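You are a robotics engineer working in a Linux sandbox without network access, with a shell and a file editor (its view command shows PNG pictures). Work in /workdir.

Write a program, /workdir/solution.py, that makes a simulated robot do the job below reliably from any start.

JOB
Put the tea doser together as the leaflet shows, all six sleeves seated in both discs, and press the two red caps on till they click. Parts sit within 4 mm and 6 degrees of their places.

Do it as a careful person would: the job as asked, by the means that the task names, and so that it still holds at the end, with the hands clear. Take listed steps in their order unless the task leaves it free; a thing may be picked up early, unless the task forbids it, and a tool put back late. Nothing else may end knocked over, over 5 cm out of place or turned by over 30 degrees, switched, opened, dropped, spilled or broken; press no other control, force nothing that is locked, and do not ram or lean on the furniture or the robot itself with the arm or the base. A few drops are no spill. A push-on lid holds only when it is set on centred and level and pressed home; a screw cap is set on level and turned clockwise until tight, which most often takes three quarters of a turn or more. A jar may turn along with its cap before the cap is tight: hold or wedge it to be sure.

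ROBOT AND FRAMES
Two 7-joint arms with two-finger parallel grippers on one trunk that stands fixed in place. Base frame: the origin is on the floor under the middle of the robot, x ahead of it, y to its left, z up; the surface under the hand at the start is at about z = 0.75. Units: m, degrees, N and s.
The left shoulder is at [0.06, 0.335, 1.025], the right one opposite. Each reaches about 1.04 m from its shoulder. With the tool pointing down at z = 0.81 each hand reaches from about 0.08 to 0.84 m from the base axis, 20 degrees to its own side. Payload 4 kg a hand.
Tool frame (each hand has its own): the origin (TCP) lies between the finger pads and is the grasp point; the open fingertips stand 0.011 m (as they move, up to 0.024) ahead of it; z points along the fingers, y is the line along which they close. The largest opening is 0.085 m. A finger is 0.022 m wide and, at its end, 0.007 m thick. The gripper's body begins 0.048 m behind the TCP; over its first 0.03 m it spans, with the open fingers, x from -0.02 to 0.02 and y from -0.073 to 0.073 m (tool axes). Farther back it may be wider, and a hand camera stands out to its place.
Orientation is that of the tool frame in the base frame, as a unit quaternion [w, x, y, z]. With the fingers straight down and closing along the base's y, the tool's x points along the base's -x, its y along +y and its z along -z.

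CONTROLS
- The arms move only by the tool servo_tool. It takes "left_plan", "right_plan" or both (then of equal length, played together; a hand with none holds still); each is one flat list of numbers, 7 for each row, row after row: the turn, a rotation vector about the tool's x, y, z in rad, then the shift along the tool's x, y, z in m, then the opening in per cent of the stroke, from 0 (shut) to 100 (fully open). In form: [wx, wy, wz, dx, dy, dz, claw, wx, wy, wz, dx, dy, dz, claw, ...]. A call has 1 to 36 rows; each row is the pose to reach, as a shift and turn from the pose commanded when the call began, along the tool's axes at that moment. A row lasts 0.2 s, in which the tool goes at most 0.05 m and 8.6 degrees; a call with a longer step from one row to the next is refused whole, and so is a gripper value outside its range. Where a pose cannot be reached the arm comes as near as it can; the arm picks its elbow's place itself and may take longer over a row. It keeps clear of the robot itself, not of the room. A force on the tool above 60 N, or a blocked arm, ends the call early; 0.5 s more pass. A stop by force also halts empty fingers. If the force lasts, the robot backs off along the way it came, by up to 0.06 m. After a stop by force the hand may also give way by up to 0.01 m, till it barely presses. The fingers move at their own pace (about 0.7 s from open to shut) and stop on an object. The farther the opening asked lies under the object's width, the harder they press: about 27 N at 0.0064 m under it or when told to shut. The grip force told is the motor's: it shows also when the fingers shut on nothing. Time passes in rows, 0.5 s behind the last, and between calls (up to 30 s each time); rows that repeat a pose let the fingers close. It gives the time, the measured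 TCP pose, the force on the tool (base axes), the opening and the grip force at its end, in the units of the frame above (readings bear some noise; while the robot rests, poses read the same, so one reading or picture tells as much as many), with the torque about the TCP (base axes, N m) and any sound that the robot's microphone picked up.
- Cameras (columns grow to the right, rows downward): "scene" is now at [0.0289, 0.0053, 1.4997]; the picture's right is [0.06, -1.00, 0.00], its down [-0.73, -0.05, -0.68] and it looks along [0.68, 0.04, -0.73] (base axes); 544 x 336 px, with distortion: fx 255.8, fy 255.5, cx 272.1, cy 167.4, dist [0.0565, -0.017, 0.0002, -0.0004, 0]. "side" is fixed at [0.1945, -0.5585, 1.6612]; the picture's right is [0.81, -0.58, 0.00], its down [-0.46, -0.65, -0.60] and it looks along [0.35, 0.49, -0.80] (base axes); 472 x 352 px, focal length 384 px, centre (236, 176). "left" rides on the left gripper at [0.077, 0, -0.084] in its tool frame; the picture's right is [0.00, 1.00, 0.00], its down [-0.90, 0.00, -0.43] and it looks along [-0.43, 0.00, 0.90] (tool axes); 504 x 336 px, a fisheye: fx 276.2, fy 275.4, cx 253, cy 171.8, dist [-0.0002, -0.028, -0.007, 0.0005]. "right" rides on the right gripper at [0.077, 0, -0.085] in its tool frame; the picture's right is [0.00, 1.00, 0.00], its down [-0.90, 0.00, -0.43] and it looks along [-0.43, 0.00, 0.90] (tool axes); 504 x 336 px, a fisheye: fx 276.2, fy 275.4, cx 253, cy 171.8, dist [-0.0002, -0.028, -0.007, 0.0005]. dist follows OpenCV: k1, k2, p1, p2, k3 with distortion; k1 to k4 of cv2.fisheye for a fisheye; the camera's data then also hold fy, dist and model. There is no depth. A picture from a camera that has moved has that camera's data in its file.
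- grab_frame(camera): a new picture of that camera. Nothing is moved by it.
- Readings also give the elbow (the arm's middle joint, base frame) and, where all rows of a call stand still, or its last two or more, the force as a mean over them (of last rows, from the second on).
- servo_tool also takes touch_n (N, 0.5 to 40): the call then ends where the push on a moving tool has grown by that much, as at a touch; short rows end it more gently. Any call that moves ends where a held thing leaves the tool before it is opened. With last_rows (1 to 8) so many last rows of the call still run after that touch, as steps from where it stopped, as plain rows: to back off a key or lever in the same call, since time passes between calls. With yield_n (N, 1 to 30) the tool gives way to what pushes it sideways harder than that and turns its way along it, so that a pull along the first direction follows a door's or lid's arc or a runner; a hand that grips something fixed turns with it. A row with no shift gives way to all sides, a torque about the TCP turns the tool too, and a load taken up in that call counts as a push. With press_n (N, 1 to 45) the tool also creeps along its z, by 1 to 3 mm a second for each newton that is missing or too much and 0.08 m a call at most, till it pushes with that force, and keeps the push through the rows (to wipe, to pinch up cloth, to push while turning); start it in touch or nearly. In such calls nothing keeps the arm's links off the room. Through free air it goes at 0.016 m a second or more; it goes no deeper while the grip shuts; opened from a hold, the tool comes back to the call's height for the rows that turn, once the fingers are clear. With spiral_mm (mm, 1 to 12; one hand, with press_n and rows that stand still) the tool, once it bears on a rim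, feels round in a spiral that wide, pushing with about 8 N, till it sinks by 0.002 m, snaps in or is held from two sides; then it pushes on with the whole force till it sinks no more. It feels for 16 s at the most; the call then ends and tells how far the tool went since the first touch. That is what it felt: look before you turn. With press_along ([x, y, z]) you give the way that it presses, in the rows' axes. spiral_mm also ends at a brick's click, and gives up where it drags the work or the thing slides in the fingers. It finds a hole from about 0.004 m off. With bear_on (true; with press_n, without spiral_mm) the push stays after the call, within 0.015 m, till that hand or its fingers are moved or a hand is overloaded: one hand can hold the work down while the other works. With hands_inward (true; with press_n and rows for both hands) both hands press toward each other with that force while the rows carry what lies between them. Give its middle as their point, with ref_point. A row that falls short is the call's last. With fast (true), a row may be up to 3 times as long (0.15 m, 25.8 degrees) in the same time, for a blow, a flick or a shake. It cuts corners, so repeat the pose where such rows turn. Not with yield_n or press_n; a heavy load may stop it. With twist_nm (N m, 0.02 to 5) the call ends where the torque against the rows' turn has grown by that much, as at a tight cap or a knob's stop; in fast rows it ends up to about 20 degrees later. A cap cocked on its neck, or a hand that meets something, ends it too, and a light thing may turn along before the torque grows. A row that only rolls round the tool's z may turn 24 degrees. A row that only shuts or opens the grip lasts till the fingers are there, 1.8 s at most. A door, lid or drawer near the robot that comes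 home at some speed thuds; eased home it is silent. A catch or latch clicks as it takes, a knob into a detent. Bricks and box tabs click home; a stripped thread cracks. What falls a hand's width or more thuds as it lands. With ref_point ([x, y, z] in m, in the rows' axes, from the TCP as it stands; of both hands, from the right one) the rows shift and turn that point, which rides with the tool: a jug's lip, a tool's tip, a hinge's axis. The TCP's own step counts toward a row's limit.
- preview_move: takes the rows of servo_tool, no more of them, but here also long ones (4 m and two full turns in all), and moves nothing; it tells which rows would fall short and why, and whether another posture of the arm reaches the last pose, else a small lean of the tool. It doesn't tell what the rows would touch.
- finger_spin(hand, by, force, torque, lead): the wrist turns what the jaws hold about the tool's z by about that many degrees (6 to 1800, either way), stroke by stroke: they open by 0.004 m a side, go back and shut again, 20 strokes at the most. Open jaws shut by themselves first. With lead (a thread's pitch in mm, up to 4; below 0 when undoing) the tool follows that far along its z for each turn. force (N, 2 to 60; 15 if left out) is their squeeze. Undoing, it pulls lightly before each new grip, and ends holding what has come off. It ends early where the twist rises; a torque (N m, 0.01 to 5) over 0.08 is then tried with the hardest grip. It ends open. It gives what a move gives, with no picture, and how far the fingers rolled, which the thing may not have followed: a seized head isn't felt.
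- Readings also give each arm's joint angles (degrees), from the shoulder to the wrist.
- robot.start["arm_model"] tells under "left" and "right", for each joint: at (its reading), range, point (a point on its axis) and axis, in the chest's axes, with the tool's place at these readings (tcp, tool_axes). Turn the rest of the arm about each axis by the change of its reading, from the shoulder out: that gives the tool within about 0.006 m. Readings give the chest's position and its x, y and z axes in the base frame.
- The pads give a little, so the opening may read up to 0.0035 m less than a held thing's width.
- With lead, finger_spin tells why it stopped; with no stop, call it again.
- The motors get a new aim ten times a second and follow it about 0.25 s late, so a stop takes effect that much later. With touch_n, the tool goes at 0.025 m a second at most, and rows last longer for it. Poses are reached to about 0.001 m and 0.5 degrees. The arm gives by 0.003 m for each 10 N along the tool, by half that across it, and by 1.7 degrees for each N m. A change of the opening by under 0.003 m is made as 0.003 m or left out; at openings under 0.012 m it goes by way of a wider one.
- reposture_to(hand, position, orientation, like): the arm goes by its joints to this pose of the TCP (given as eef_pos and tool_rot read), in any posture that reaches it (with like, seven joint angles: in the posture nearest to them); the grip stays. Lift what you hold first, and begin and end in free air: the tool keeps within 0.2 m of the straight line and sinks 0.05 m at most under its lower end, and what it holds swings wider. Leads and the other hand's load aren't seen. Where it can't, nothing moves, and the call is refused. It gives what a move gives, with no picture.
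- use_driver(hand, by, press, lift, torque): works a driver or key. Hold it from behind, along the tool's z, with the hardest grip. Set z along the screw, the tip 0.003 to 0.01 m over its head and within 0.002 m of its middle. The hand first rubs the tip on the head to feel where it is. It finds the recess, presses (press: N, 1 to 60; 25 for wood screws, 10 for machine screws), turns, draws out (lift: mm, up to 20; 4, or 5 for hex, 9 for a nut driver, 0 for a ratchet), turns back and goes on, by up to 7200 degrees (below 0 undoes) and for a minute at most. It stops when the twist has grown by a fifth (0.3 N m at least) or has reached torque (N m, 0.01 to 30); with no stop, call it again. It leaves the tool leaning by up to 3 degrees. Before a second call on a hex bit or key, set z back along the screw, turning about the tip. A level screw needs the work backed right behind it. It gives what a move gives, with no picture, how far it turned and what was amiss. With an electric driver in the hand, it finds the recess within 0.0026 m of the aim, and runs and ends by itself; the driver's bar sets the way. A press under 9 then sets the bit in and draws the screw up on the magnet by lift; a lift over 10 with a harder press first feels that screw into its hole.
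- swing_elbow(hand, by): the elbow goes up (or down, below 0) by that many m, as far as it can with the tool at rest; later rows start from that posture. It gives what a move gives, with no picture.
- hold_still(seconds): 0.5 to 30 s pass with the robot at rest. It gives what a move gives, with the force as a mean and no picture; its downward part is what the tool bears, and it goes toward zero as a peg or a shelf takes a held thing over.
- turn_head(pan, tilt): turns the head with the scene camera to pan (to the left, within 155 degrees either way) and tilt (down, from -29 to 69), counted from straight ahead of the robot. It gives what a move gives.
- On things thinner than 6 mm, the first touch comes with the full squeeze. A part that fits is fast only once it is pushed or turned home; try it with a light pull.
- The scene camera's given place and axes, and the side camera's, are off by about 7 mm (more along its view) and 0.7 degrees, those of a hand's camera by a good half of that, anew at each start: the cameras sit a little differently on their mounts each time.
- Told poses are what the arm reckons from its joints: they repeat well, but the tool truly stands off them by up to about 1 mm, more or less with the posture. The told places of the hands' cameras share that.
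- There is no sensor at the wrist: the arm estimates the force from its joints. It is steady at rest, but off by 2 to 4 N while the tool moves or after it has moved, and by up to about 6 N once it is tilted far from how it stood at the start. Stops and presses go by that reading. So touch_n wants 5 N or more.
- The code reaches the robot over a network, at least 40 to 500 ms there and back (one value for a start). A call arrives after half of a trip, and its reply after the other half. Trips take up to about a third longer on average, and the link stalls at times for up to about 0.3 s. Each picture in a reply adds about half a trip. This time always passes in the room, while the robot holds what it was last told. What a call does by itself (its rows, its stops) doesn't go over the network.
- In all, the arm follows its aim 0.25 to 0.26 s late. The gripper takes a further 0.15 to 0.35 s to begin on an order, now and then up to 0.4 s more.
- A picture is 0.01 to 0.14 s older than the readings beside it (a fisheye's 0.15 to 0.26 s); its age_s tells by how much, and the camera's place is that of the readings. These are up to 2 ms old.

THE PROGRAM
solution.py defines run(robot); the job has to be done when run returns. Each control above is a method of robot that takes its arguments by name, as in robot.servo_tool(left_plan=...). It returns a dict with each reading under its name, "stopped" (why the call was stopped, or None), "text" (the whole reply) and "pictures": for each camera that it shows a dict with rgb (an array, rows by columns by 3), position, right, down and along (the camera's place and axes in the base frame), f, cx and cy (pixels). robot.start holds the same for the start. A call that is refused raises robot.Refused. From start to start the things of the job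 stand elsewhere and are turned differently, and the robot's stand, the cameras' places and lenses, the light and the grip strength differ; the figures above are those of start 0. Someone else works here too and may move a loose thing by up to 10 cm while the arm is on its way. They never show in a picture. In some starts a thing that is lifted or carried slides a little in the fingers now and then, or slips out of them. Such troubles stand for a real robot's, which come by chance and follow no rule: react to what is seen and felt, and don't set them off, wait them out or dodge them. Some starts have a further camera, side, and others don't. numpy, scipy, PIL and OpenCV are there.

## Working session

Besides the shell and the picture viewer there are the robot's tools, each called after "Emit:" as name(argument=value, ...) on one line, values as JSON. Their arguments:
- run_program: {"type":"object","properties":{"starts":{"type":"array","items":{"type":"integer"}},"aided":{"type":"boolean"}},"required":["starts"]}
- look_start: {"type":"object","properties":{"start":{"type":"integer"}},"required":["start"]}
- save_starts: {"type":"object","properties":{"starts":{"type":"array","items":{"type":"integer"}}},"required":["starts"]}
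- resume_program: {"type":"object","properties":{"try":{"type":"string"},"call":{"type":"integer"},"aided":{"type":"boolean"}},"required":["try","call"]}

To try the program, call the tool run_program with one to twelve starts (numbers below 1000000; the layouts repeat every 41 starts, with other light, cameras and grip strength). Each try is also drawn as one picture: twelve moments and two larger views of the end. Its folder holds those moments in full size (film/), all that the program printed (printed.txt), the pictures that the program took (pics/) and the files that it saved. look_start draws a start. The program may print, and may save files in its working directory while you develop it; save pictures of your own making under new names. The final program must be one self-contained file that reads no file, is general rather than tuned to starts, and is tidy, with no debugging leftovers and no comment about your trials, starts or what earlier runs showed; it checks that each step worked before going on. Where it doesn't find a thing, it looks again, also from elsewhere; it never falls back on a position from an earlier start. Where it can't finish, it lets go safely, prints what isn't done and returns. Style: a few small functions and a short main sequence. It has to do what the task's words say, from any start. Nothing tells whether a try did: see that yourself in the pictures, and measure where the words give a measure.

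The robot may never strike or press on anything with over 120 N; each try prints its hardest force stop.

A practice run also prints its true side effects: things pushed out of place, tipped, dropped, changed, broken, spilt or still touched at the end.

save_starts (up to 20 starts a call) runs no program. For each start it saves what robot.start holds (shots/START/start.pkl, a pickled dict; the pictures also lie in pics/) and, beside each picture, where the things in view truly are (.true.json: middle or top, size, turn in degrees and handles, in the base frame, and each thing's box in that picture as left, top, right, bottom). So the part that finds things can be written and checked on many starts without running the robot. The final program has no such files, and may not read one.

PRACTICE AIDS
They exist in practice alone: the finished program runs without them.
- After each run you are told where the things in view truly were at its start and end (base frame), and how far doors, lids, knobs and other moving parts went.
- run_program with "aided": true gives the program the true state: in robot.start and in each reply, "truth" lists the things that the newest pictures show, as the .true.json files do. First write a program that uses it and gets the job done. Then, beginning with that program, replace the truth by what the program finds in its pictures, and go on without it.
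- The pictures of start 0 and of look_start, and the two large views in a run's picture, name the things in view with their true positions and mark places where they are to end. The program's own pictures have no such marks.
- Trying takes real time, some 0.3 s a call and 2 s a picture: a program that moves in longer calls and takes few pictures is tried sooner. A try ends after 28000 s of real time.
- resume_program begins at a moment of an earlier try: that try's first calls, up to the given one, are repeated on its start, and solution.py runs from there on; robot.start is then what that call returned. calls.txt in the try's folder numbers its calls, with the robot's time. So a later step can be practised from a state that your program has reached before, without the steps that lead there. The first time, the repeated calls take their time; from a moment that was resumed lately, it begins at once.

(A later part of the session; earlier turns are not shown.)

Emit:
run_program(starts=[30,31,32,33,34,35], aided=false)

```text
start 30: the program ran to its end; ended at 614 s after 295 calls; force stops 0; side effects: none; picture: runs/034_start30/film.png
truly, at the start (base frame, m): doser stand middle [0.673, 0.058, 0.844], turned 176.0 degrees; cup disc middle [0.669, 0.248, 0.769], turned -80.0 degrees; cover disc middle [0.682, 0.402, 0.768], turned -80.0 degrees; dosing sleeve middle [0.582, 0.456, 0.774], turned -95.0 degrees; dosing sleeve middle [0.578, 0.407, 0.774], turned -95.0 degrees; dosing sleeve middle [0.574, 0.358, 0.774], turned -95.0 degrees; dosing sleeve middle [0.57, 0.309, 0.774], turned -95.0 degrees; dosing sleeve middle [0.566, 0.26, 0.774], turned -95.0 degrees; dosing sleeve middle [0.561, 0.211, 0.774], turned -95.0 degrees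; spacer middle [0.567, -0.293, 0.777], turned -88.0 degrees; hopper bridge middle [0.564, -0.2, 0.77], turned -88.0 degrees; hopper middle [0.673, -0.173, 0.803], turned -88.0 degrees; hopper lid middle [0.677, -0.283, 0.768], turned -88.0 degrees; catch beaker middle [0.68, -0.381, 0.778], turned -88.0 degrees; retaining cap middle [0.568, -0.343, 0.762], turned -88.0 degrees; retaining cap middle [0.57, -0.393, 0.762], turned -88.0 degrees
truly, at the end (base frame, m): doser stand middle [0.673, 0.058, 0.844], turned 176.0 degrees; cup disc middle [0.69, 0.056, 0.859], turned -122.0 degrees; cover disc middle [0.689, 0.056, 0.896], turned -122.0 degrees; dosing sleeve middle [0.647, 0.057, 0.868], turned -131.0 degrees; dosing sleeve middle [0.67, 0.093, 0.868], turned -132.0 degrees; dosing sleeve middle [0.668, 0.021, 0.868], turned -77.0 degrees; dosing sleeve middle [0.712, 0.092, 0.868], turned -158.0 degrees; dosing sleeve middle [0.709, 0.018, 0.868], turned -137.0 degrees; dosing sleeve middle [0.732, 0.055, 0.868], turned -107.0 degrees; spacer middle [0.773, 0.051, 0.894], turned -102.0 degrees; hopper bridge middle [0.731, 0.054, 0.921], turned 176.0 degrees; hopper middle [0.73, 0.054, 0.942], turned -71.0 degrees; hopper lid middle [0.731, 0.054, 0.998], turned -62.0 degrees; catch beaker middle [0.589, 0.065, 0.786], turned -76.0 degrees; retaining cap middle [0.773, 0.051, 0.934], turned -17.0 degrees; retaining cap middle [0.689, 0.057, 0.934], turned -77.0 degrees
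The tea doser is put together.

start 31: the program ran to its end; ended at 588 s after 294 calls; force stops 0; side effects: none; picture: runs/034_start31/film.png
truly, at the start (base frame, m): doser stand middle [0.591, -0.037, 0.844], turned -9.0 degrees; cup disc middle [0.618, 0.207, 0.769], turned -80.0 degrees; cover disc middle [0.63, 0.36, 0.768], turned -80.0 degrees; dosing sleeve middle [0.53, 0.414, 0.774], turned -95.0 degrees; dosing sleeve middle [0.526, 0.365, 0.774], turned -95.0 degrees; dosing sleeve middle [0.522, 0.316, 0.774], turned -95.0 degrees; dosing sleeve middle [0.518, 0.267, 0.774], turned -95.0 degrees; dosing sleeve middle [0.514, 0.219, 0.774], turned -95.0 degrees; dosing sleeve middle [0.511, 0.17, 0.774], turned -95.0 degrees; spacer middle [0.52, -0.346, 0.777], turned -88.0 degrees; hopper bridge middle [0.517, -0.253, 0.77], turned -88.0 degrees; hopper middle [0.626, -0.226, 0.803], turned -88.0 degrees; hopper lid middle [0.63, -0.336, 0.768], turned -88.0 degrees; catch beaker middle [0.633, -0.434, 0.778], turned -88.0 degrees; retaining cap middle [0.521, -0.396, 0.762], turned -88.0 degrees; retaining cap middle [0.523, -0.446, 0.762], turned -88.0 degrees
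truly, at the end (base frame, m): doser stand middle [0.591, -0.037, 0.844], turned -9.0 degrees; cup disc middle [0.575, -0.035, 0.859], turned -129.0 degrees; cover disc middle [0.575, -0.034, 0.896], turned -129.0 degrees; dosing sleeve middle [0.617, -0.04, 0.868], turned -137.0 degrees; dosing sleeve middle [0.591, -0.074, 0.868], turned -142.0 degrees; dosing sleeve middle [0.602, -0.001, 0.868], turned 171.0 degrees; dosing sleeve middle [0.55, -0.068, 0.868], turned -84.0 degrees; dosing sleeve middle [0.56, 0.004, 0.868], turned -128.0 degrees; dosing sleeve middle [0.534, -0.028, 0.868], turned -58.0 degrees; spacer middle [0.491, -0.021, 0.894], turned 8.0 degrees; hopper bridge middle [0.533, -0.027, 0.921], turned 170.0 degrees; hopper middle [0.532, -0.026, 0.942], turned -63.0 degrees; hopper lid middle [0.532, -0.026, 0.998], turned -58.0 degrees; catch beaker middle [0.674, -0.051, 0.786], turned -73.0 degrees; retaining cap middle [0.492, -0.021, 0.934], turned -53.0 degrees; retaining cap middle [0.575, -0.035, 0.934], turned -44.0 degrees
The tea doser is put together.

start 32: the program ran to its end; ended at 633 s after 310 calls; force stops 0; side effects: none; picture: runs/034_start32/film.png
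truly, at the start (base frame, m): doser stand middle [0.636, 0.061, 0.844], turned 175.0 degrees; cup disc middle [0.657, 0.301, 0.769], turned -78.0 degrees; cover disc middle [0.665, 0.455, 0.768], turned -78.0 degrees; dosing sleeve middle [0.563, 0.506, 0.774], turned -93.0 degrees; dosing sleeve middle [0.561, 0.457, 0.774], turned -93.0 degrees; dosing sleeve middle [0.558, 0.408, 0.774], turned -93.0 degrees; dosing sleeve middle [0.556, 0.359, 0.774], turned -93.0 degrees; dosing sleeve middle [0.553, 0.31, 0.774], turned -93.0 degrees; dosing sleeve middle [0.551, 0.261, 0.774], turned -93.0 degrees; spacer middle [0.559, -0.312, 0.777], turned -90.0 degrees; hopper bridge middle [0.559, -0.219, 0.77], turned -90.0 degrees; hopper middle [0.669, -0.196, 0.803], turned -90.0 degrees; hopper lid middle [0.669, -0.306, 0.768], turned -90.0 degrees; catch beaker middle [0.668, -0.404, 0.778], turned -90.0 degrees; retaining cap middle [0.559, -0.362, 0.762], turned -90.0 degrees; retaining cap middle [0.558, -0.412, 0.762], turned -90.0 degrees
truly, at the end (base frame, m): doser stand middle [0.636, 0.061, 0.844], turned 175.0 degrees; cup disc middle [0.653, 0.059, 0.859], turned -124.0 degrees; cover disc middle [0.653, 0.06, 0.896], turned -124.0 degrees; dosing sleeve middle [0.611, 0.062, 0.868], turned -140.0 degrees; dosing sleeve middle [0.634, 0.097, 0.868], turned -171.0 degrees; dosing sleeve middle [0.63, 0.024, 0.868], turned -77.0 degrees; dosing sleeve middle [0.677, 0.095, 0.868], turned -162.0 degrees; dosing sleeve middle [0.672, 0.021, 0.868], turned -131.0 degrees; dosing sleeve middle [0.696, 0.057, 0.868], turned -107.0 degrees; spacer middle [0.736, 0.053, 0.894], turned -105.0 degrees; hopper bridge middle [0.695, 0.056, 0.921], turned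 175.0 degrees; hopper middle [0.694, 0.056, 0.942], turned -76.0 degrees; hopper lid middle [0.694, 0.056, 0.998], turned -65.0 degrees; catch beaker middle [0.553, 0.069, 0.786], turned -80.0 degrees; retaining cap middle [0.736, 0.052, 0.934], turned -15.0 degrees; retaining cap middle [0.652, 0.06, 0.934], turned -48.0 degrees
Trouble: the sleeve is not where it was
The tea doser is put together.

start 33: the program ran to its end; ended at 615 s after 297 calls; force stops 0; side effects: none; picture: runs/034_start33/film.png
truly, at the start (base frame, m): doser stand middle [0.686, -0.048, 0.844], turned -94.0 degrees; cup disc middle [0.656, 0.203, 0.769], turned -75.0 degrees; cover disc middle [0.655, 0.357, 0.768], turned -75.0 degrees; dosing sleeve middle [0.551, 0.402, 0.774], turned -90.0 degrees; dosing sleeve middle [0.551, 0.353, 0.774], turned -90.0 degrees; dosing sleeve middle [0.551, 0.304, 0.774], turned -90.0 degrees; dosing sleeve middle [0.551, 0.255, 0.774], turned -90.0 degrees; dosing sleeve middle [0.552, 0.206, 0.774], turned -90.0 degrees; dosing sleeve middle [0.552, 0.157, 0.774], turned -90.0 degrees; spacer middle [0.579, -0.415, 0.777], turned -85.0 degrees; hopper bridge middle [0.571, -0.322, 0.77], turned -85.0 degrees; hopper middle [0.679, -0.29, 0.803], turned -85.0 degrees; hopper lid middle [0.688, -0.4, 0.768], turned -85.0 degrees; catch beaker middle [0.696, -0.498, 0.778], turned -85.0 degrees; retaining cap middle [0.583, -0.464, 0.762], turned -85.0 degrees; retaining cap middle [0.587, -0.514, 0.762], turned -85.0 degrees
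truly, at the end (base frame, m): doser stand middle [0.686, -0.048, 0.844], turned -94.0 degrees; cup disc middle [0.687, -0.032, 0.859], turned -93.0 degrees; cover disc middle [0.687, -0.032, 0.896], turned -94.0 degrees; dosing sleeve middle [0.685, -0.074, 0.868], turned -43.0 degrees; dosing sleeve middle [0.649, -0.051, 0.868], turned -98.0 degrees; dosing sleeve middle [0.723, -0.056, 0.868], turned -134.0 degrees; dosing sleeve middle [0.652, -0.008, 0.868], turned -102.0 degrees; dosing sleeve middle [0.725, -0.014, 0.868], turned -113.0 degrees; dosing sleeve middle [0.69, 0.01, 0.868], turned -117.0 degrees; spacer middle [0.692, 0.052, 0.894], turned -43.0 degrees; hopper bridge middle [0.691, 0.01, 0.921], turned -93.0 degrees; hopper middle [0.69, 0.011, 0.942], turned -64.0 degrees; hopper lid middle [0.69, 0.01, 0.998], turned -54.0 degrees; catch beaker middle [0.68, -0.133, 0.786], turned 6.0 degrees; retaining cap middle [0.693, 0.051, 0.934], turned -39.0 degrees; retaining cap middle [0.687, -0.032, 0.934], turned -39.0 degrees
The tea doser is put together.

start 34: the program ran to its end; ended at 561 s after 298 calls; force stops 0; side effects: none; picture: runs/034_start34/film.png
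truly, at the start (base frame, m): doser stand middle [0.632, -0.074, 0.844], turned -167.0 degrees; cup disc middle [0.607, 0.11, 0.769], turned -79.0 degrees; cover disc middle [0.617, 0.264, 0.768], turned -79.0 degrees; dosing sleeve middle [0.516, 0.316, 0.774], turned -94.0 degrees; dosing sleeve middle [0.513, 0.267, 0.774], turned -94.0 degrees; dosing sleeve middle [0.51, 0.218, 0.774], turned -94.0 degrees; dosing sleeve middle [0.507, 0.169, 0.774], turned -94.0 degrees; dosing sleeve middle [0.504, 0.12, 0.774], turned -94.0 degrees; dosing sleeve middle [0.501, 0.071, 0.774], turned -94.0 degrees; spacer middle [0.522, -0.373, 0.777], turned -92.0 degrees; hopper bridge middle [0.526, -0.281, 0.77], turned -92.0 degrees; hopper middle [0.637, -0.262, 0.803], turned -92.0 degrees; hopper lid middle [0.632, -0.372, 0.768], turned -92.0 degrees; catch beaker middle [0.629, -0.47, 0.778], turned -92.0 degrees; retaining cap middle [0.52, -0.423, 0.762], turned -92.0 degrees; retaining cap middle [0.518, -0.473, 0.762], turned -92.0 degrees
truly, at the end (base frame, m): doser stand middle [0.632, -0.074, 0.844], turned -167.0 degrees; cup disc middle [0.648, -0.07, 0.859], turned -110.0 degrees; cover disc middle [0.648, -0.07, 0.896], turned -109.0 degrees; dosing sleeve middle [0.606, -0.078, 0.868], turned -126.0 degrees; dosing sleeve middle [0.621, -0.038, 0.868], turned -62.0 degrees; dosing sleeve middle [0.634, -0.109, 0.868], turned -22.0 degrees; dosing sleeve middle [0.662, -0.031, 0.868], turned -98.0 degrees; dosing sleeve middle [0.676, -0.103, 0.868], turned -84.0 degrees; dosing sleeve middle [0.69, -0.062, 0.868], turned -43.0 degrees; spacer middle [0.729, -0.052, 0.894], turned -130.0 degrees; hopper bridge middle [0.689, -0.061, 0.921],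 turned -167.0 degrees; hopper middle [0.688, -0.061, 0.942], turned -75.0 degrees; hopper lid middle [0.689, -0.061, 0.998], turned -65.0 degrees; catch beaker middle [0.549, -0.092, 0.786], turned -55.0 degrees; retaining cap middle [0.729, -0.052, 0.934], turned -88.0 degrees; retaining cap middle [0.647, -0.07, 0.934], turned -55.0 degrees
The tea doser is put together.

start 35: the program ran to its end; ended at 576 s after 305 calls; force stops 0; side effects: none; picture: runs/034_start35/film.png
truly, at the start (base frame, m): doser stand middle [0.638, -0.008, 0.844], turned -89.0 degrees; cup disc middle [0.614, 0.216, 0.769], turned -72.0 degrees; cover disc middle [0.607, 0.37, 0.768], turned -72.0 degrees; dosing sleeve middle [0.501, 0.41, 0.774], turned -87.0 degrees; dosing sleeve middle [0.503, 0.362, 0.774], turned -87.0 degrees; dosing sleeve middle [0.506, 0.313, 0.774], turned -87.0 degrees; dosing sleeve middle [0.508, 0.264, 0.774], turned -87.0 degrees; dosing sleeve middle [0.51, 0.215, 0.774], turned -87.0 degrees; dosing sleeve middle [0.512, 0.166, 0.774], turned -87.0 degrees; spacer middle [0.521, -0.36, 0.777], turned -89.0 degrees; hopper bridge middle [0.519, -0.267, 0.77], turned -89.0 degrees; hopper middle [0.629, -0.242, 0.803], turned -89.0 degrees; hopper lid middle [0.631, -0.352, 0.768], turned -89.0 degrees; catch beaker middle [0.633, -0.45, 0.778], turned -89.0 degrees; retaining cap middle [0.522, -0.41, 0.762], turned -89.0 degrees; retaining cap middle [0.523, -0.46, 0.762], turned -89.0 degrees
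truly, at the end (base frame, m): doser stand middle [0.638, -0.008, 0.844], turned -89.0 degrees; cup disc middle [0.638, 0.008, 0.859], turned -87.0 degrees; cover disc middle [0.638, 0.008, 0.896], turned -88.0 degrees; dosing sleeve middle [0.64, -0.035, 0.868], turned -166.0 degrees; dosing sleeve middle [0.603, -0.015, 0.868], turned -139.0 degrees; dosing sleeve middle [0.676, -0.012, 0.868], turned -83.0 degrees; dosing sleeve middle [0.601, 0.028, 0.868], turned -101.0 degrees; dosing sleeve middle [0.673, 0.03, 0.868], turned -104.0 degrees; dosing sleeve middle [0.637, 0.049, 0.868], turned -125.0 degrees; spacer middle [0.635, 0.093, 0.894], turned -102.0 degrees; hopper bridge middle [0.636, 0.051, 0.921], turned -88.0 degrees; hopper middle [0.636, 0.051, 0.942], turned -68.0 degrees; hopper lid middle [0.636, 0.052, 0.998], turned -52.0 degrees; catch beaker middle [0.64, -0.092, 0.786], turned 3.0 degrees; retaining cap middle [0.636, 0.092, 0.934], turned -98.0 degrees; retaining cap middle [0.638, 0.008, 0.934], turned -47.0 degrees
The tea doser is put together.
```

```bash
cd /workdir && cmp solution.py tmp/final_b.py && echo same; ls runs/034_start30
```

```text
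same
calls.txt
film
film.png
pics
printed.txt
solution.py
```

Emit:
run_program(starts=[36,37,38,39,40], aided=false)

```text
start 36: the program ran to its end; ended at 579 s after 298 calls; force stops 0; side effects: none; picture: runs/035_start36/film.png
truly, at the start (base frame, m): doser stand middle [0.606, -0.068, 0.844], turned -10.0 degrees; cup disc middle [0.628, 0.152, 0.769], turned -69.0 degrees; cover disc middle [0.612, 0.305, 0.768], turned -69.0 degrees; dosing sleeve middle [0.503, 0.339, 0.774], turned -84.0 degrees; dosing sleeve middle [0.509, 0.29, 0.774], turned -84.0 degrees; dosing sleeve middle [0.514, 0.241, 0.774], turned -84.0 degrees; dosing sleeve middle [0.519, 0.193, 0.774], turned -84.0 degrees; dosing sleeve middle [0.524, 0.144, 0.774], turned -84.0 degrees; dosing sleeve middle [0.53, 0.095, 0.774], turned -84.0 degrees; spacer middle [0.531, -0.343, 0.777], turned -97.0 degrees; hopper bridge middle [0.542, -0.25, 0.77], turned -97.0 degrees; hopper middle [0.654, -0.241, 0.803], turned -97.0 degrees; hopper lid middle [0.641, -0.35, 0.768], turned -97.0 degrees; catch beaker middle [0.629, -0.448, 0.778], turned -97.0 degrees; retaining cap middle [0.525, -0.392, 0.762], turned -97.0 degrees; retaining cap middle [0.518, -0.442, 0.762], turned -97.0 degrees
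truly, at the end (base frame, m): doser stand middle [0.606, -0.068, 0.844], turned -10.0 degrees; cup disc middle [0.591, -0.065, 0.859], turned -69.0 degrees; cover disc middle [0.591, -0.065, 0.896], turned -128.0 degrees; dosing sleeve middle [0.633, -0.072, 0.868], turned -112.0 degrees; dosing sleeve middle [0.606, -0.105, 0.868], turned -102.0 degrees; dosing sleeve middle [0.617, -0.033, 0.868], turned -111.0 degrees; dosing sleeve middle [0.565, -0.098, 0.868], turned -55.0 degrees; dosing sleeve middle [0.576, -0.026, 0.868], turned -73.0 degrees; dosing sleeve middle [0.549, -0.059, 0.868], turned -57.0 degrees; spacer middle [0.508, -0.051, 0.894], turned -42.0 degrees; hopper bridge middle [0.549, -0.057, 0.921], turned 170.0 degrees; hopper middle [0.549, -0.058, 0.942], turned -77.0 degrees; hopper lid middle [0.548, -0.058, 0.998], turned -68.0 degrees; catch beaker middle [0.69, -0.083, 0.786], turned -82.0 degrees; retaining cap middle [0.507, -0.05, 0.934], turned -65.0 degrees; retaining cap middle [0.59, -0.065, 0.934], turned -62.0 degrees
The tea doser is put together.

start 37: the program ran to its end; ended at 695 s after 336 calls; force stops 0; side effects: none; picture: runs/035_start37/film.png
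truly, at the start (base frame, m): doser stand middle [0.704, 0.056, 0.844], turned 96.0 degrees; cup disc middle [0.717, 0.296, 0.769], turned -74.0 degrees; cover disc middle [0.713, 0.45, 0.768], turned -74.0 degrees; dosing sleeve middle [0.608, 0.492, 0.774], turned -89.0 degrees; dosing sleeve middle [0.609, 0.443, 0.774], turned -89.0 degrees; dosing sleeve middle [0.61, 0.394, 0.774], turned -89.0 degrees; dosing sleeve middle [0.611, 0.346, 0.774], turned -89.0 degrees; dosing sleeve middle [0.612, 0.297, 0.774], turned -89.0 degrees; dosing sleeve middle [0.614, 0.248, 0.774], turned -89.0 degrees; spacer middle [0.655, -0.306, 0.777], turned -89.0 degrees; hopper bridge middle [0.654, -0.213, 0.77], turned -89.0 degrees; hopper middle [0.764, -0.189, 0.803], turned -89.0 degrees; hopper lid middle [0.765, -0.299, 0.768], turned -89.0 degrees; catch beaker middle [0.766, -0.397, 0.778], turned -89.0 degrees; retaining cap middle [0.656, -0.356, 0.762], turned -89.0 degrees; retaining cap middle [0.656, -0.406, 0.762], turned -89.0 degrees
truly, at the end (base frame, m): doser stand middle [0.657, 0.023, 0.844], turned 95.0 degrees; cup disc middle [0.659, 0.007, 0.859], turned -84.0 degrees; cover disc middle [0.659, 0.007, 0.896], turned -84.0 degrees; dosing sleeve middle [0.655, 0.049, 0.868], turned -163.0 degrees; dosing sleeve middle [0.693, 0.032, 0.868], turned -174.0 degrees; dosing sleeve middle [0.62, 0.024, 0.868], turned -158.0 degrees; dosing sleeve middle [0.697, -0.01, 0.868], turned -132.0 degrees; dosing sleeve middle [0.625, -0.018, 0.868], turned -98.0 degrees; dosing sleeve middle [0.663, -0.035, 0.868], turned -112.0 degrees; spacer middle [0.666, -0.076, 0.894], turned -74.0 degrees; hopper bridge middle [0.663, -0.034, 0.921], turned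 -85.0 degrees; hopper middle [0.662, -0.033, 0.942], turned -74.0 degrees; hopper lid middle [0.662, -0.034, 0.998], turned -69.0 degrees; catch beaker middle [0.649, 0.108, 0.786], turned 2.0 degrees; retaining cap middle [0.666, -0.076, 0.934], turned -58.0 degrees; retaining cap middle [0.658, 0.007, 0.934], turned -76.0 degrees
The tea doser is put together.

start 38: the program ran to its end; ended at 742 s after 338 calls; force stops 0; side effects: none; picture: runs/035_start38/film.png
truly, at the start (base frame, m): doser stand middle [0.728, 0.052, 0.844], turned 7.0 degrees; cup disc middle [0.727, 0.271, 0.769], turned -71.0 degrees; cover disc middle [0.716, 0.425, 0.768], turned -71.0 degrees; dosing sleeve middle [0.609, 0.463, 0.774], turned -86.0 degrees; dosing sleeve middle [0.613, 0.414, 0.774], turned -86.0 degrees; dosing sleeve middle [0.616, 0.365, 0.774], turned -86.0 degrees; dosing sleeve middle [0.619, 0.316, 0.774], turned -86.0 degrees; dosing sleeve middle [0.623, 0.268, 0.774], turned -86.0 degrees; dosing sleeve middle [0.626, 0.219, 0.774], turned -86.0 degrees; spacer middle [0.65, -0.322, 0.777], turned -83.0 degrees; hopper bridge middle [0.639, -0.23, 0.77], turned -83.0 degrees; hopper middle [0.745, -0.194, 0.803], turned -83.0 degrees; hopper lid middle [0.759, -0.303, 0.768], turned -83.0 degrees; catch beaker middle [0.77, -0.4, 0.778], turned -83.0 degrees; retaining cap middle [0.656, -0.372, 0.762], turned -83.0 degrees; retaining cap middle [0.662, -0.421, 0.762], turned -83.0 degrees
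truly, at the end (base frame, m): doser stand middle [0.669, -0.024, 0.844], turned 19.0 degrees; cup disc middle [0.654, -0.029, 0.859], turned -101.0 degrees; cover disc middle [0.654, -0.029, 0.896], turned -101.0 degrees; dosing sleeve middle [0.693, -0.016, 0.868], turned 172.0 degrees; dosing sleeve middle [0.685, -0.057, 0.868], turned -129.0 degrees; dosing sleeve middle [0.663, 0.012, 0.868], turned -177.0 degrees; dosing sleeve middle [0.646, -0.071, 0.868], turned -93.0 degrees; dosing sleeve middle [0.622, -0.001, 0.868], turned -169.0 degrees; dosing sleeve middle [0.615, -0.043, 0.868], turned -34.0 degrees; spacer middle [0.574, -0.056, 0.894], turned -61.0 degrees; hopper bridge middle [0.614, -0.043, 0.921], turned -161.0 degrees; hopper middle [0.614, -0.043, 0.942], turned -64.0 degrees; hopper lid middle [0.613, -0.043, 0.998], turned -59.0 degrees; catch beaker middle [0.749, 0.004, 0.786], turned -59.0 degrees; retaining cap middle [0.574, -0.057, 0.934], turned -59.0 degrees; retaining cap middle [0.653, -0.029, 0.934], turned -39.0 degrees
The tea doser is put together.

start 39: the program ran to its end; ended at 725 s after 314 calls; force stops 0; side effects: none; picture: runs/035_start39/film.png
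truly, at the start (base frame, m): doser stand middle [0.714, -0.1, 0.844], turned 89.0 degrees; cup disc middle [0.676, 0.131, 0.769], turned -75.0 degrees; cover disc middle [0.675, 0.285, 0.768], turned -75.0 degrees; dosing sleeve middle [0.571, 0.329, 0.774], turned -90.0 degrees; dosing sleeve middle [0.571, 0.28, 0.774], turned -90.0 degrees; dosing sleeve middle [0.572, 0.231, 0.774], turned -90.0 degrees; dosing sleeve middle [0.572, 0.182, 0.774], turned -90.0 degrees; dosing sleeve middle [0.572, 0.133, 0.774], turned -90.0 degrees; dosing sleeve middle [0.573, 0.084, 0.774], turned -90.0 degrees; spacer middle [0.604, -0.431, 0.777], turned -87.0 degrees; hopper bridge middle [0.599, -0.339, 0.77], turned -87.0 degrees; hopper middle [0.707, -0.309, 0.803], turned -87.0 degrees; hopper lid middle [0.714, -0.419, 0.768], turned -87.0 degrees; catch beaker middle [0.72, -0.517, 0.778], turned -87.0 degrees; retaining cap middle [0.607, -0.481, 0.762], turned -87.0 degrees; retaining cap middle [0.61, -0.531, 0.762], turned -87.0 degrees
truly, at the end (base frame, m): doser stand middle [0.714, -0.1, 0.844], turned 89.0 degrees; cup disc middle [0.714, -0.116, 0.859], turned -32.0 degrees; cover disc middle [0.714, -0.116, 0.896], turned -93.0 degrees; dosing sleeve middle [0.751, -0.096, 0.868], turned -111.0 degrees; dosing sleeve middle [0.678, -0.093, 0.868], turned -36.0 degrees; dosing sleeve middle [0.715, -0.073, 0.868], turned -155.0 degrees; dosing sleeve middle [0.676, -0.135, 0.868], turned -109.0 degrees; dosing sleeve middle [0.712, -0.157, 0.868], turned 1.0 degrees; dosing sleeve middle [0.749, -0.138, 0.868], turned -47.0 degrees; spacer middle [0.713, -0.199, 0.894], turned -76.0 degrees; hopper bridge middle [0.713, -0.157, 0.921], turned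 -91.0 degrees; hopper middle [0.713, -0.157, 0.942], turned -72.0 degrees; hopper lid middle [0.713, -0.157, 0.998], turned -68.0 degrees; catch beaker middle [0.714, -0.014, 0.786], turned 8.0 degrees; retaining cap middle [0.713, -0.2, 0.934], turned -55.0 degrees; retaining cap middle [0.714, -0.116, 0.934], turned -37.0 degrees
The tea doser is put together.

start 40: the program ran to its end; ended at 722 s after 333 calls; force stops 0; side effects: none; picture: runs/035_start40/film.png
truly, at the start (base frame, m): doser stand middle [0.645, 0.047, 0.844], turned -91.0 degrees; cup disc middle [0.614, 0.267, 0.769], turned -74.0 degrees; cover disc middle [0.61, 0.421, 0.768], turned -74.0 degrees; dosing sleeve middle [0.505, 0.464, 0.774], turned -89.0 degrees; dosing sleeve middle [0.506, 0.415, 0.774], turned -89.0 degrees; dosing sleeve middle [0.508, 0.366, 0.774], turned -89.0 degrees; dosing sleeve middle [0.509, 0.317, 0.774], turned -89.0 degrees; dosing sleeve middle [0.51, 0.268, 0.774], turned -89.0 degrees; dosing sleeve middle [0.511, 0.219, 0.774], turned -89.0 degrees; spacer middle [0.534, -0.307, 0.777], turned -90.0 degrees; hopper bridge middle [0.534, -0.214, 0.77], turned -90.0 degrees; hopper middle [0.644, -0.19, 0.803], turned -90.0 degrees; hopper lid middle [0.644, -0.3, 0.768], turned -90.0 degrees; catch beaker middle [0.645, -0.398, 0.778], turned -90.0 degrees; retaining cap middle [0.535, -0.357, 0.762], turned -90.0 degrees; retaining cap middle [0.535, -0.407, 0.762], turned -90.0 degrees
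truly, at the end (base frame, m): doser stand middle [0.645, 0.047, 0.844], turned -91.0 degrees; cup disc middle [0.646, 0.063, 0.859], turned -91.0 degrees; cover disc middle [0.646, 0.063, 0.896], turned -91.0 degrees; dosing sleeve middle [0.645, 0.021, 0.868], turned -170.0 degrees; dosing sleeve middle [0.609, 0.042, 0.868], turned -132.0 degrees; dosing sleeve middle [0.682, 0.041, 0.868], turned -146.0 degrees; dosing sleeve middle [0.61, 0.085, 0.868], turned -41.0 degrees; dosing sleeve middle [0.682, 0.083, 0.868], turned -100.0 degrees; dosing sleeve middle [0.647, 0.105, 0.868], turned -125.0 degrees; spacer middle [0.647, 0.147, 0.894], turned -1.0 degrees; hopper bridge middle [0.646, 0.105, 0.921], turned -90.0 degrees; hopper middle [0.646, 0.105, 0.942], turned -64.0 degrees; hopper lid middle [0.647, 0.105, 0.998], turned -56.0 degrees; catch beaker middle [0.644, -0.037, 0.786], turned -6.0 degrees; retaining cap middle [0.647, 0.147, 0.934], turned -89.0 degrees; retaining cap middle [0.646, 0.063, 0.934], turned -91.0 degrees
Trouble: the left arm was held up: stopped in row 4 (left hand): the held thing left the tool; the commanded pose is now the measured one
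The tea doser is put together.
```

```bash
cd /workdir && cmp solution.py tmp/final_b.py && echo "solution.py unchanged"; python - <<'E'
import numpy as np
# stand x y yaw | cup x y yaw | cover x y yaw | 6 sleeves | spacer | bridge x y yaw | hopper | lid | beaker | 2 caps
D={30:"673 58 176 690 56 -122 689 56 -122 647 57 670 93 668 21 712 92 709 18 732 55 773 51 731 54 176 730 54 731 54 589 65 773 51 689 57",
31:"591 -37 -9 575 -35 -129 575 -34 -129 617 -40 591 -74 602 -1 550 -68 560 4 534 -28 491 -21 533 -27 170 532 -26 532 -26 674 -51 492 -21 575 -35",
32:"636 61 175 653 59 -124 653 60 -124 611 62 634 97 630 24 677 95 672 21 696 57 736 53 695 56 175 694 56 694 56 553 69 736 52 652 60",
33:"686 -48 -94 687 -32 -93 687 -32 -94 685 -74 649 -51 723 -56 652 -8 725 -14 690 10 692 52 691 10 -93 690 11 690 10 680 -133 693 51 687 -32",
34:"632 -74 -167 648 -70 -110 648 -70 -109 606 -78 621 -38 634 -109 662 -31 676 -103 690 -62 729 -52 689 -61 -167 688 -61 689 -61 549 -92 729 -52 647 -70",
35:"638 -8 -89 638 8 -87 638 8 -88 640 -35 603 -15 676 -12 601 28 673 30 637 49 635 93 636 51 -88 636 51 636 52 640 -92 636 92 638 8",
36:"606 -68 -10 591 -65 -69 591 -65 -128 633 -72 606 -105 617 -33 565 -98 576 -26 549 -59 508 -51 549 -57 170 549 -58 548 -58 690 -83 507 -50 590 -65",
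37:"657 23 95 659 7 -84 659 7 -84 655 49 693 32 620 24 697 -10 625 -18 663 -35 666 -76 663 -34 -85 662 -33 662 -34 649 108 666 -76 658 7",
38:"669 -24 19 654 -29 -101 654 -29 -101 693 -16 685 -57 663 12 646 -71 622 -1 615 -43 574 -56 614 -43 -161 614 -43 613 -43 749 4 574 -57 653 -29",
39:"714 -100 89 714 -116 -32 714 -116 -93 751 -96 678 -93 715 -73 676 -135 712 -157 749 -138 713 -199 713 -157 -91 713 -157 713 -157 714 -14 713 -200 714 -116",
40:"645 47 -91 646 63 -91 646 63 -91 645 21 609 42 682 41 610 85 682 83 647 105 647 147 646 105 -90 646 105 647 105 644 -37 647 147 646 63"}
w=lambda a,p:(a+p/2)%p-p/2
six=42*np.exp(1j*np.radians(np.arange(0,360,60)))
for s,t in D.items():
    v=list(map(float,t.split()));y=v[2];P=lambda i:(complex(v[i],v[i+1])-complex(v[0],v[1]))*np.exp(-1j*np.radians(y))+15.5
    sl=[P(i) for i in range(9,21,2)]
    assert len({int(np.argmin(abs(six-p))) for p in sl})==6
    e=dict(cup=P(3),cover=P(6),sleeves=max(min(abs(six-p)) for p in sl),spacer=P(21)+84,bridge=P(23)+42,hopper=P(26)+42,lid=P(28)+42,beaker=P(30)-101,cap1=P(32)+84,cap2=P(34))
    k=max(e,key=lambda k:abs(e[k]))
    print(s,f"worst {abs(e[k]):.1f} mm ({k}); turn cup/cover/bridge",w(v[5]-y,60),w(v[8]-y,60),w(v[25]-y,180))
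E
cat runs/035_start40/printed.txt
```

```text
solution.py unchanged
30 worst 3.2 mm (sleeves); turn cup/cover/bridge 2.0 2.0 0.0
31 worst 3.0 mm (hopper); turn cup/cover/bridge 0.0 0.0 -1.0
32 worst 2.9 mm (sleeves); turn cup/cover/bridge 1.0 1.0 0.0
33 worst 1.6 mm (hopper); turn cup/cover/bridge 1.0 0.0 1.0
34 worst 3.1 mm (sleeves); turn cup/cover/bridge -3.0 -2.0 0.0
35 worst 2.7 mm (lid); turn cup/cover/bridge 2.0 1.0 1.0
36 worst 1.4 mm (lid); turn cup/cover/bridge 1.0 2.0 0.0
37 worst 1.8 mm (sleeves); turn cup/cover/bridge 1.0 1.0 0.0
38 worst 1.7 mm (lid); turn cup/cover/bridge 0.0 0.0 0.0
39 worst 1.6 mm (beaker); turn cup/cover/bridge -1.0 -2.0 0.0
40 worst 1.6 mm (beaker); turn cup/cover/bridge 0.0 0.0 1.0
Trouble: the left arm was held up: stopped in row 4 (left hand): the held thing left the tool; the commanded pose is now the measured one
The tea doser is put together.
```

View /workdir/runs/035_start40/film.png

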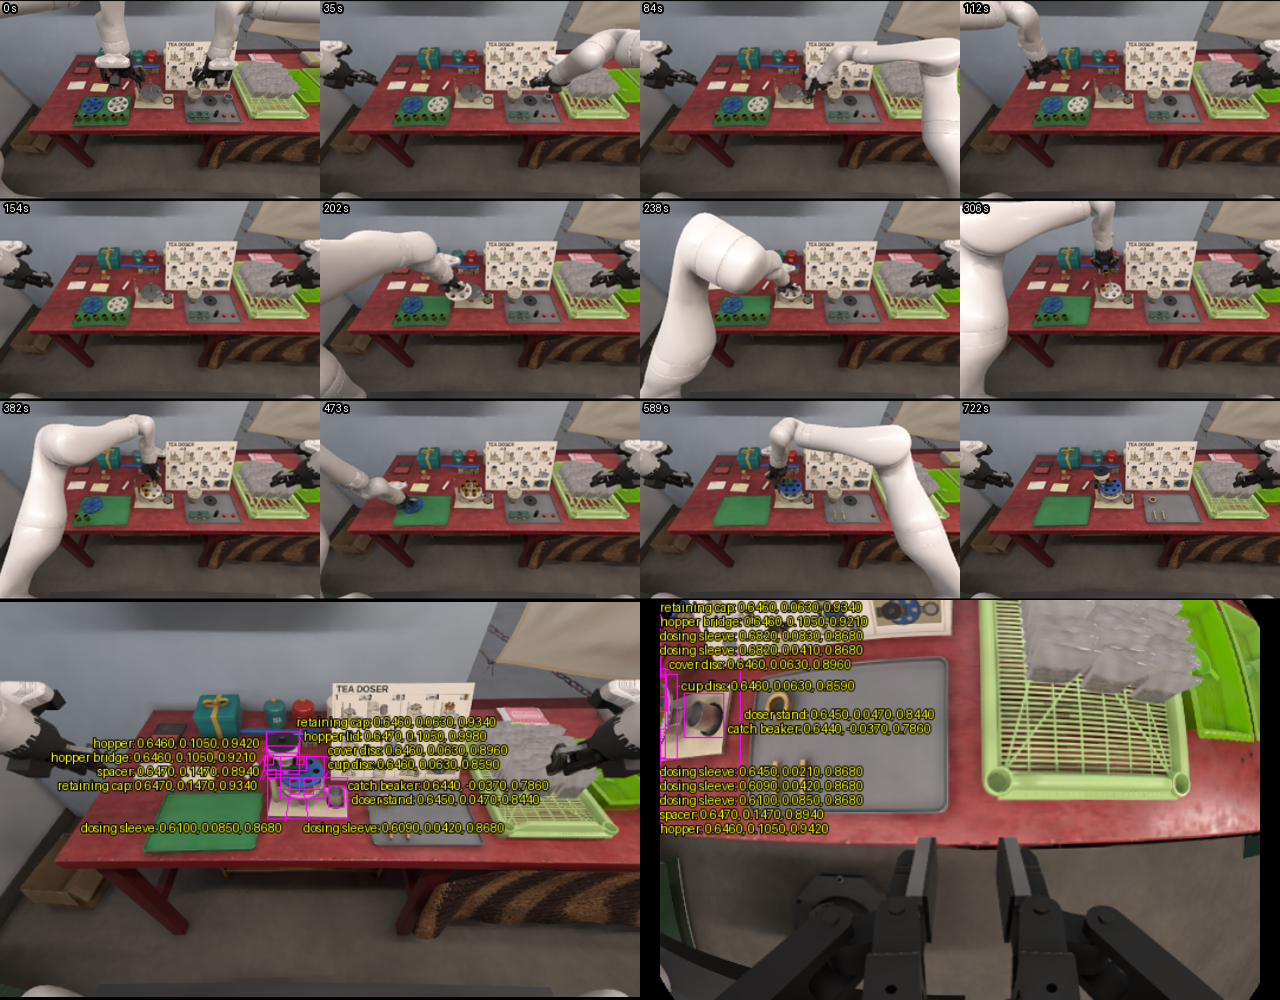

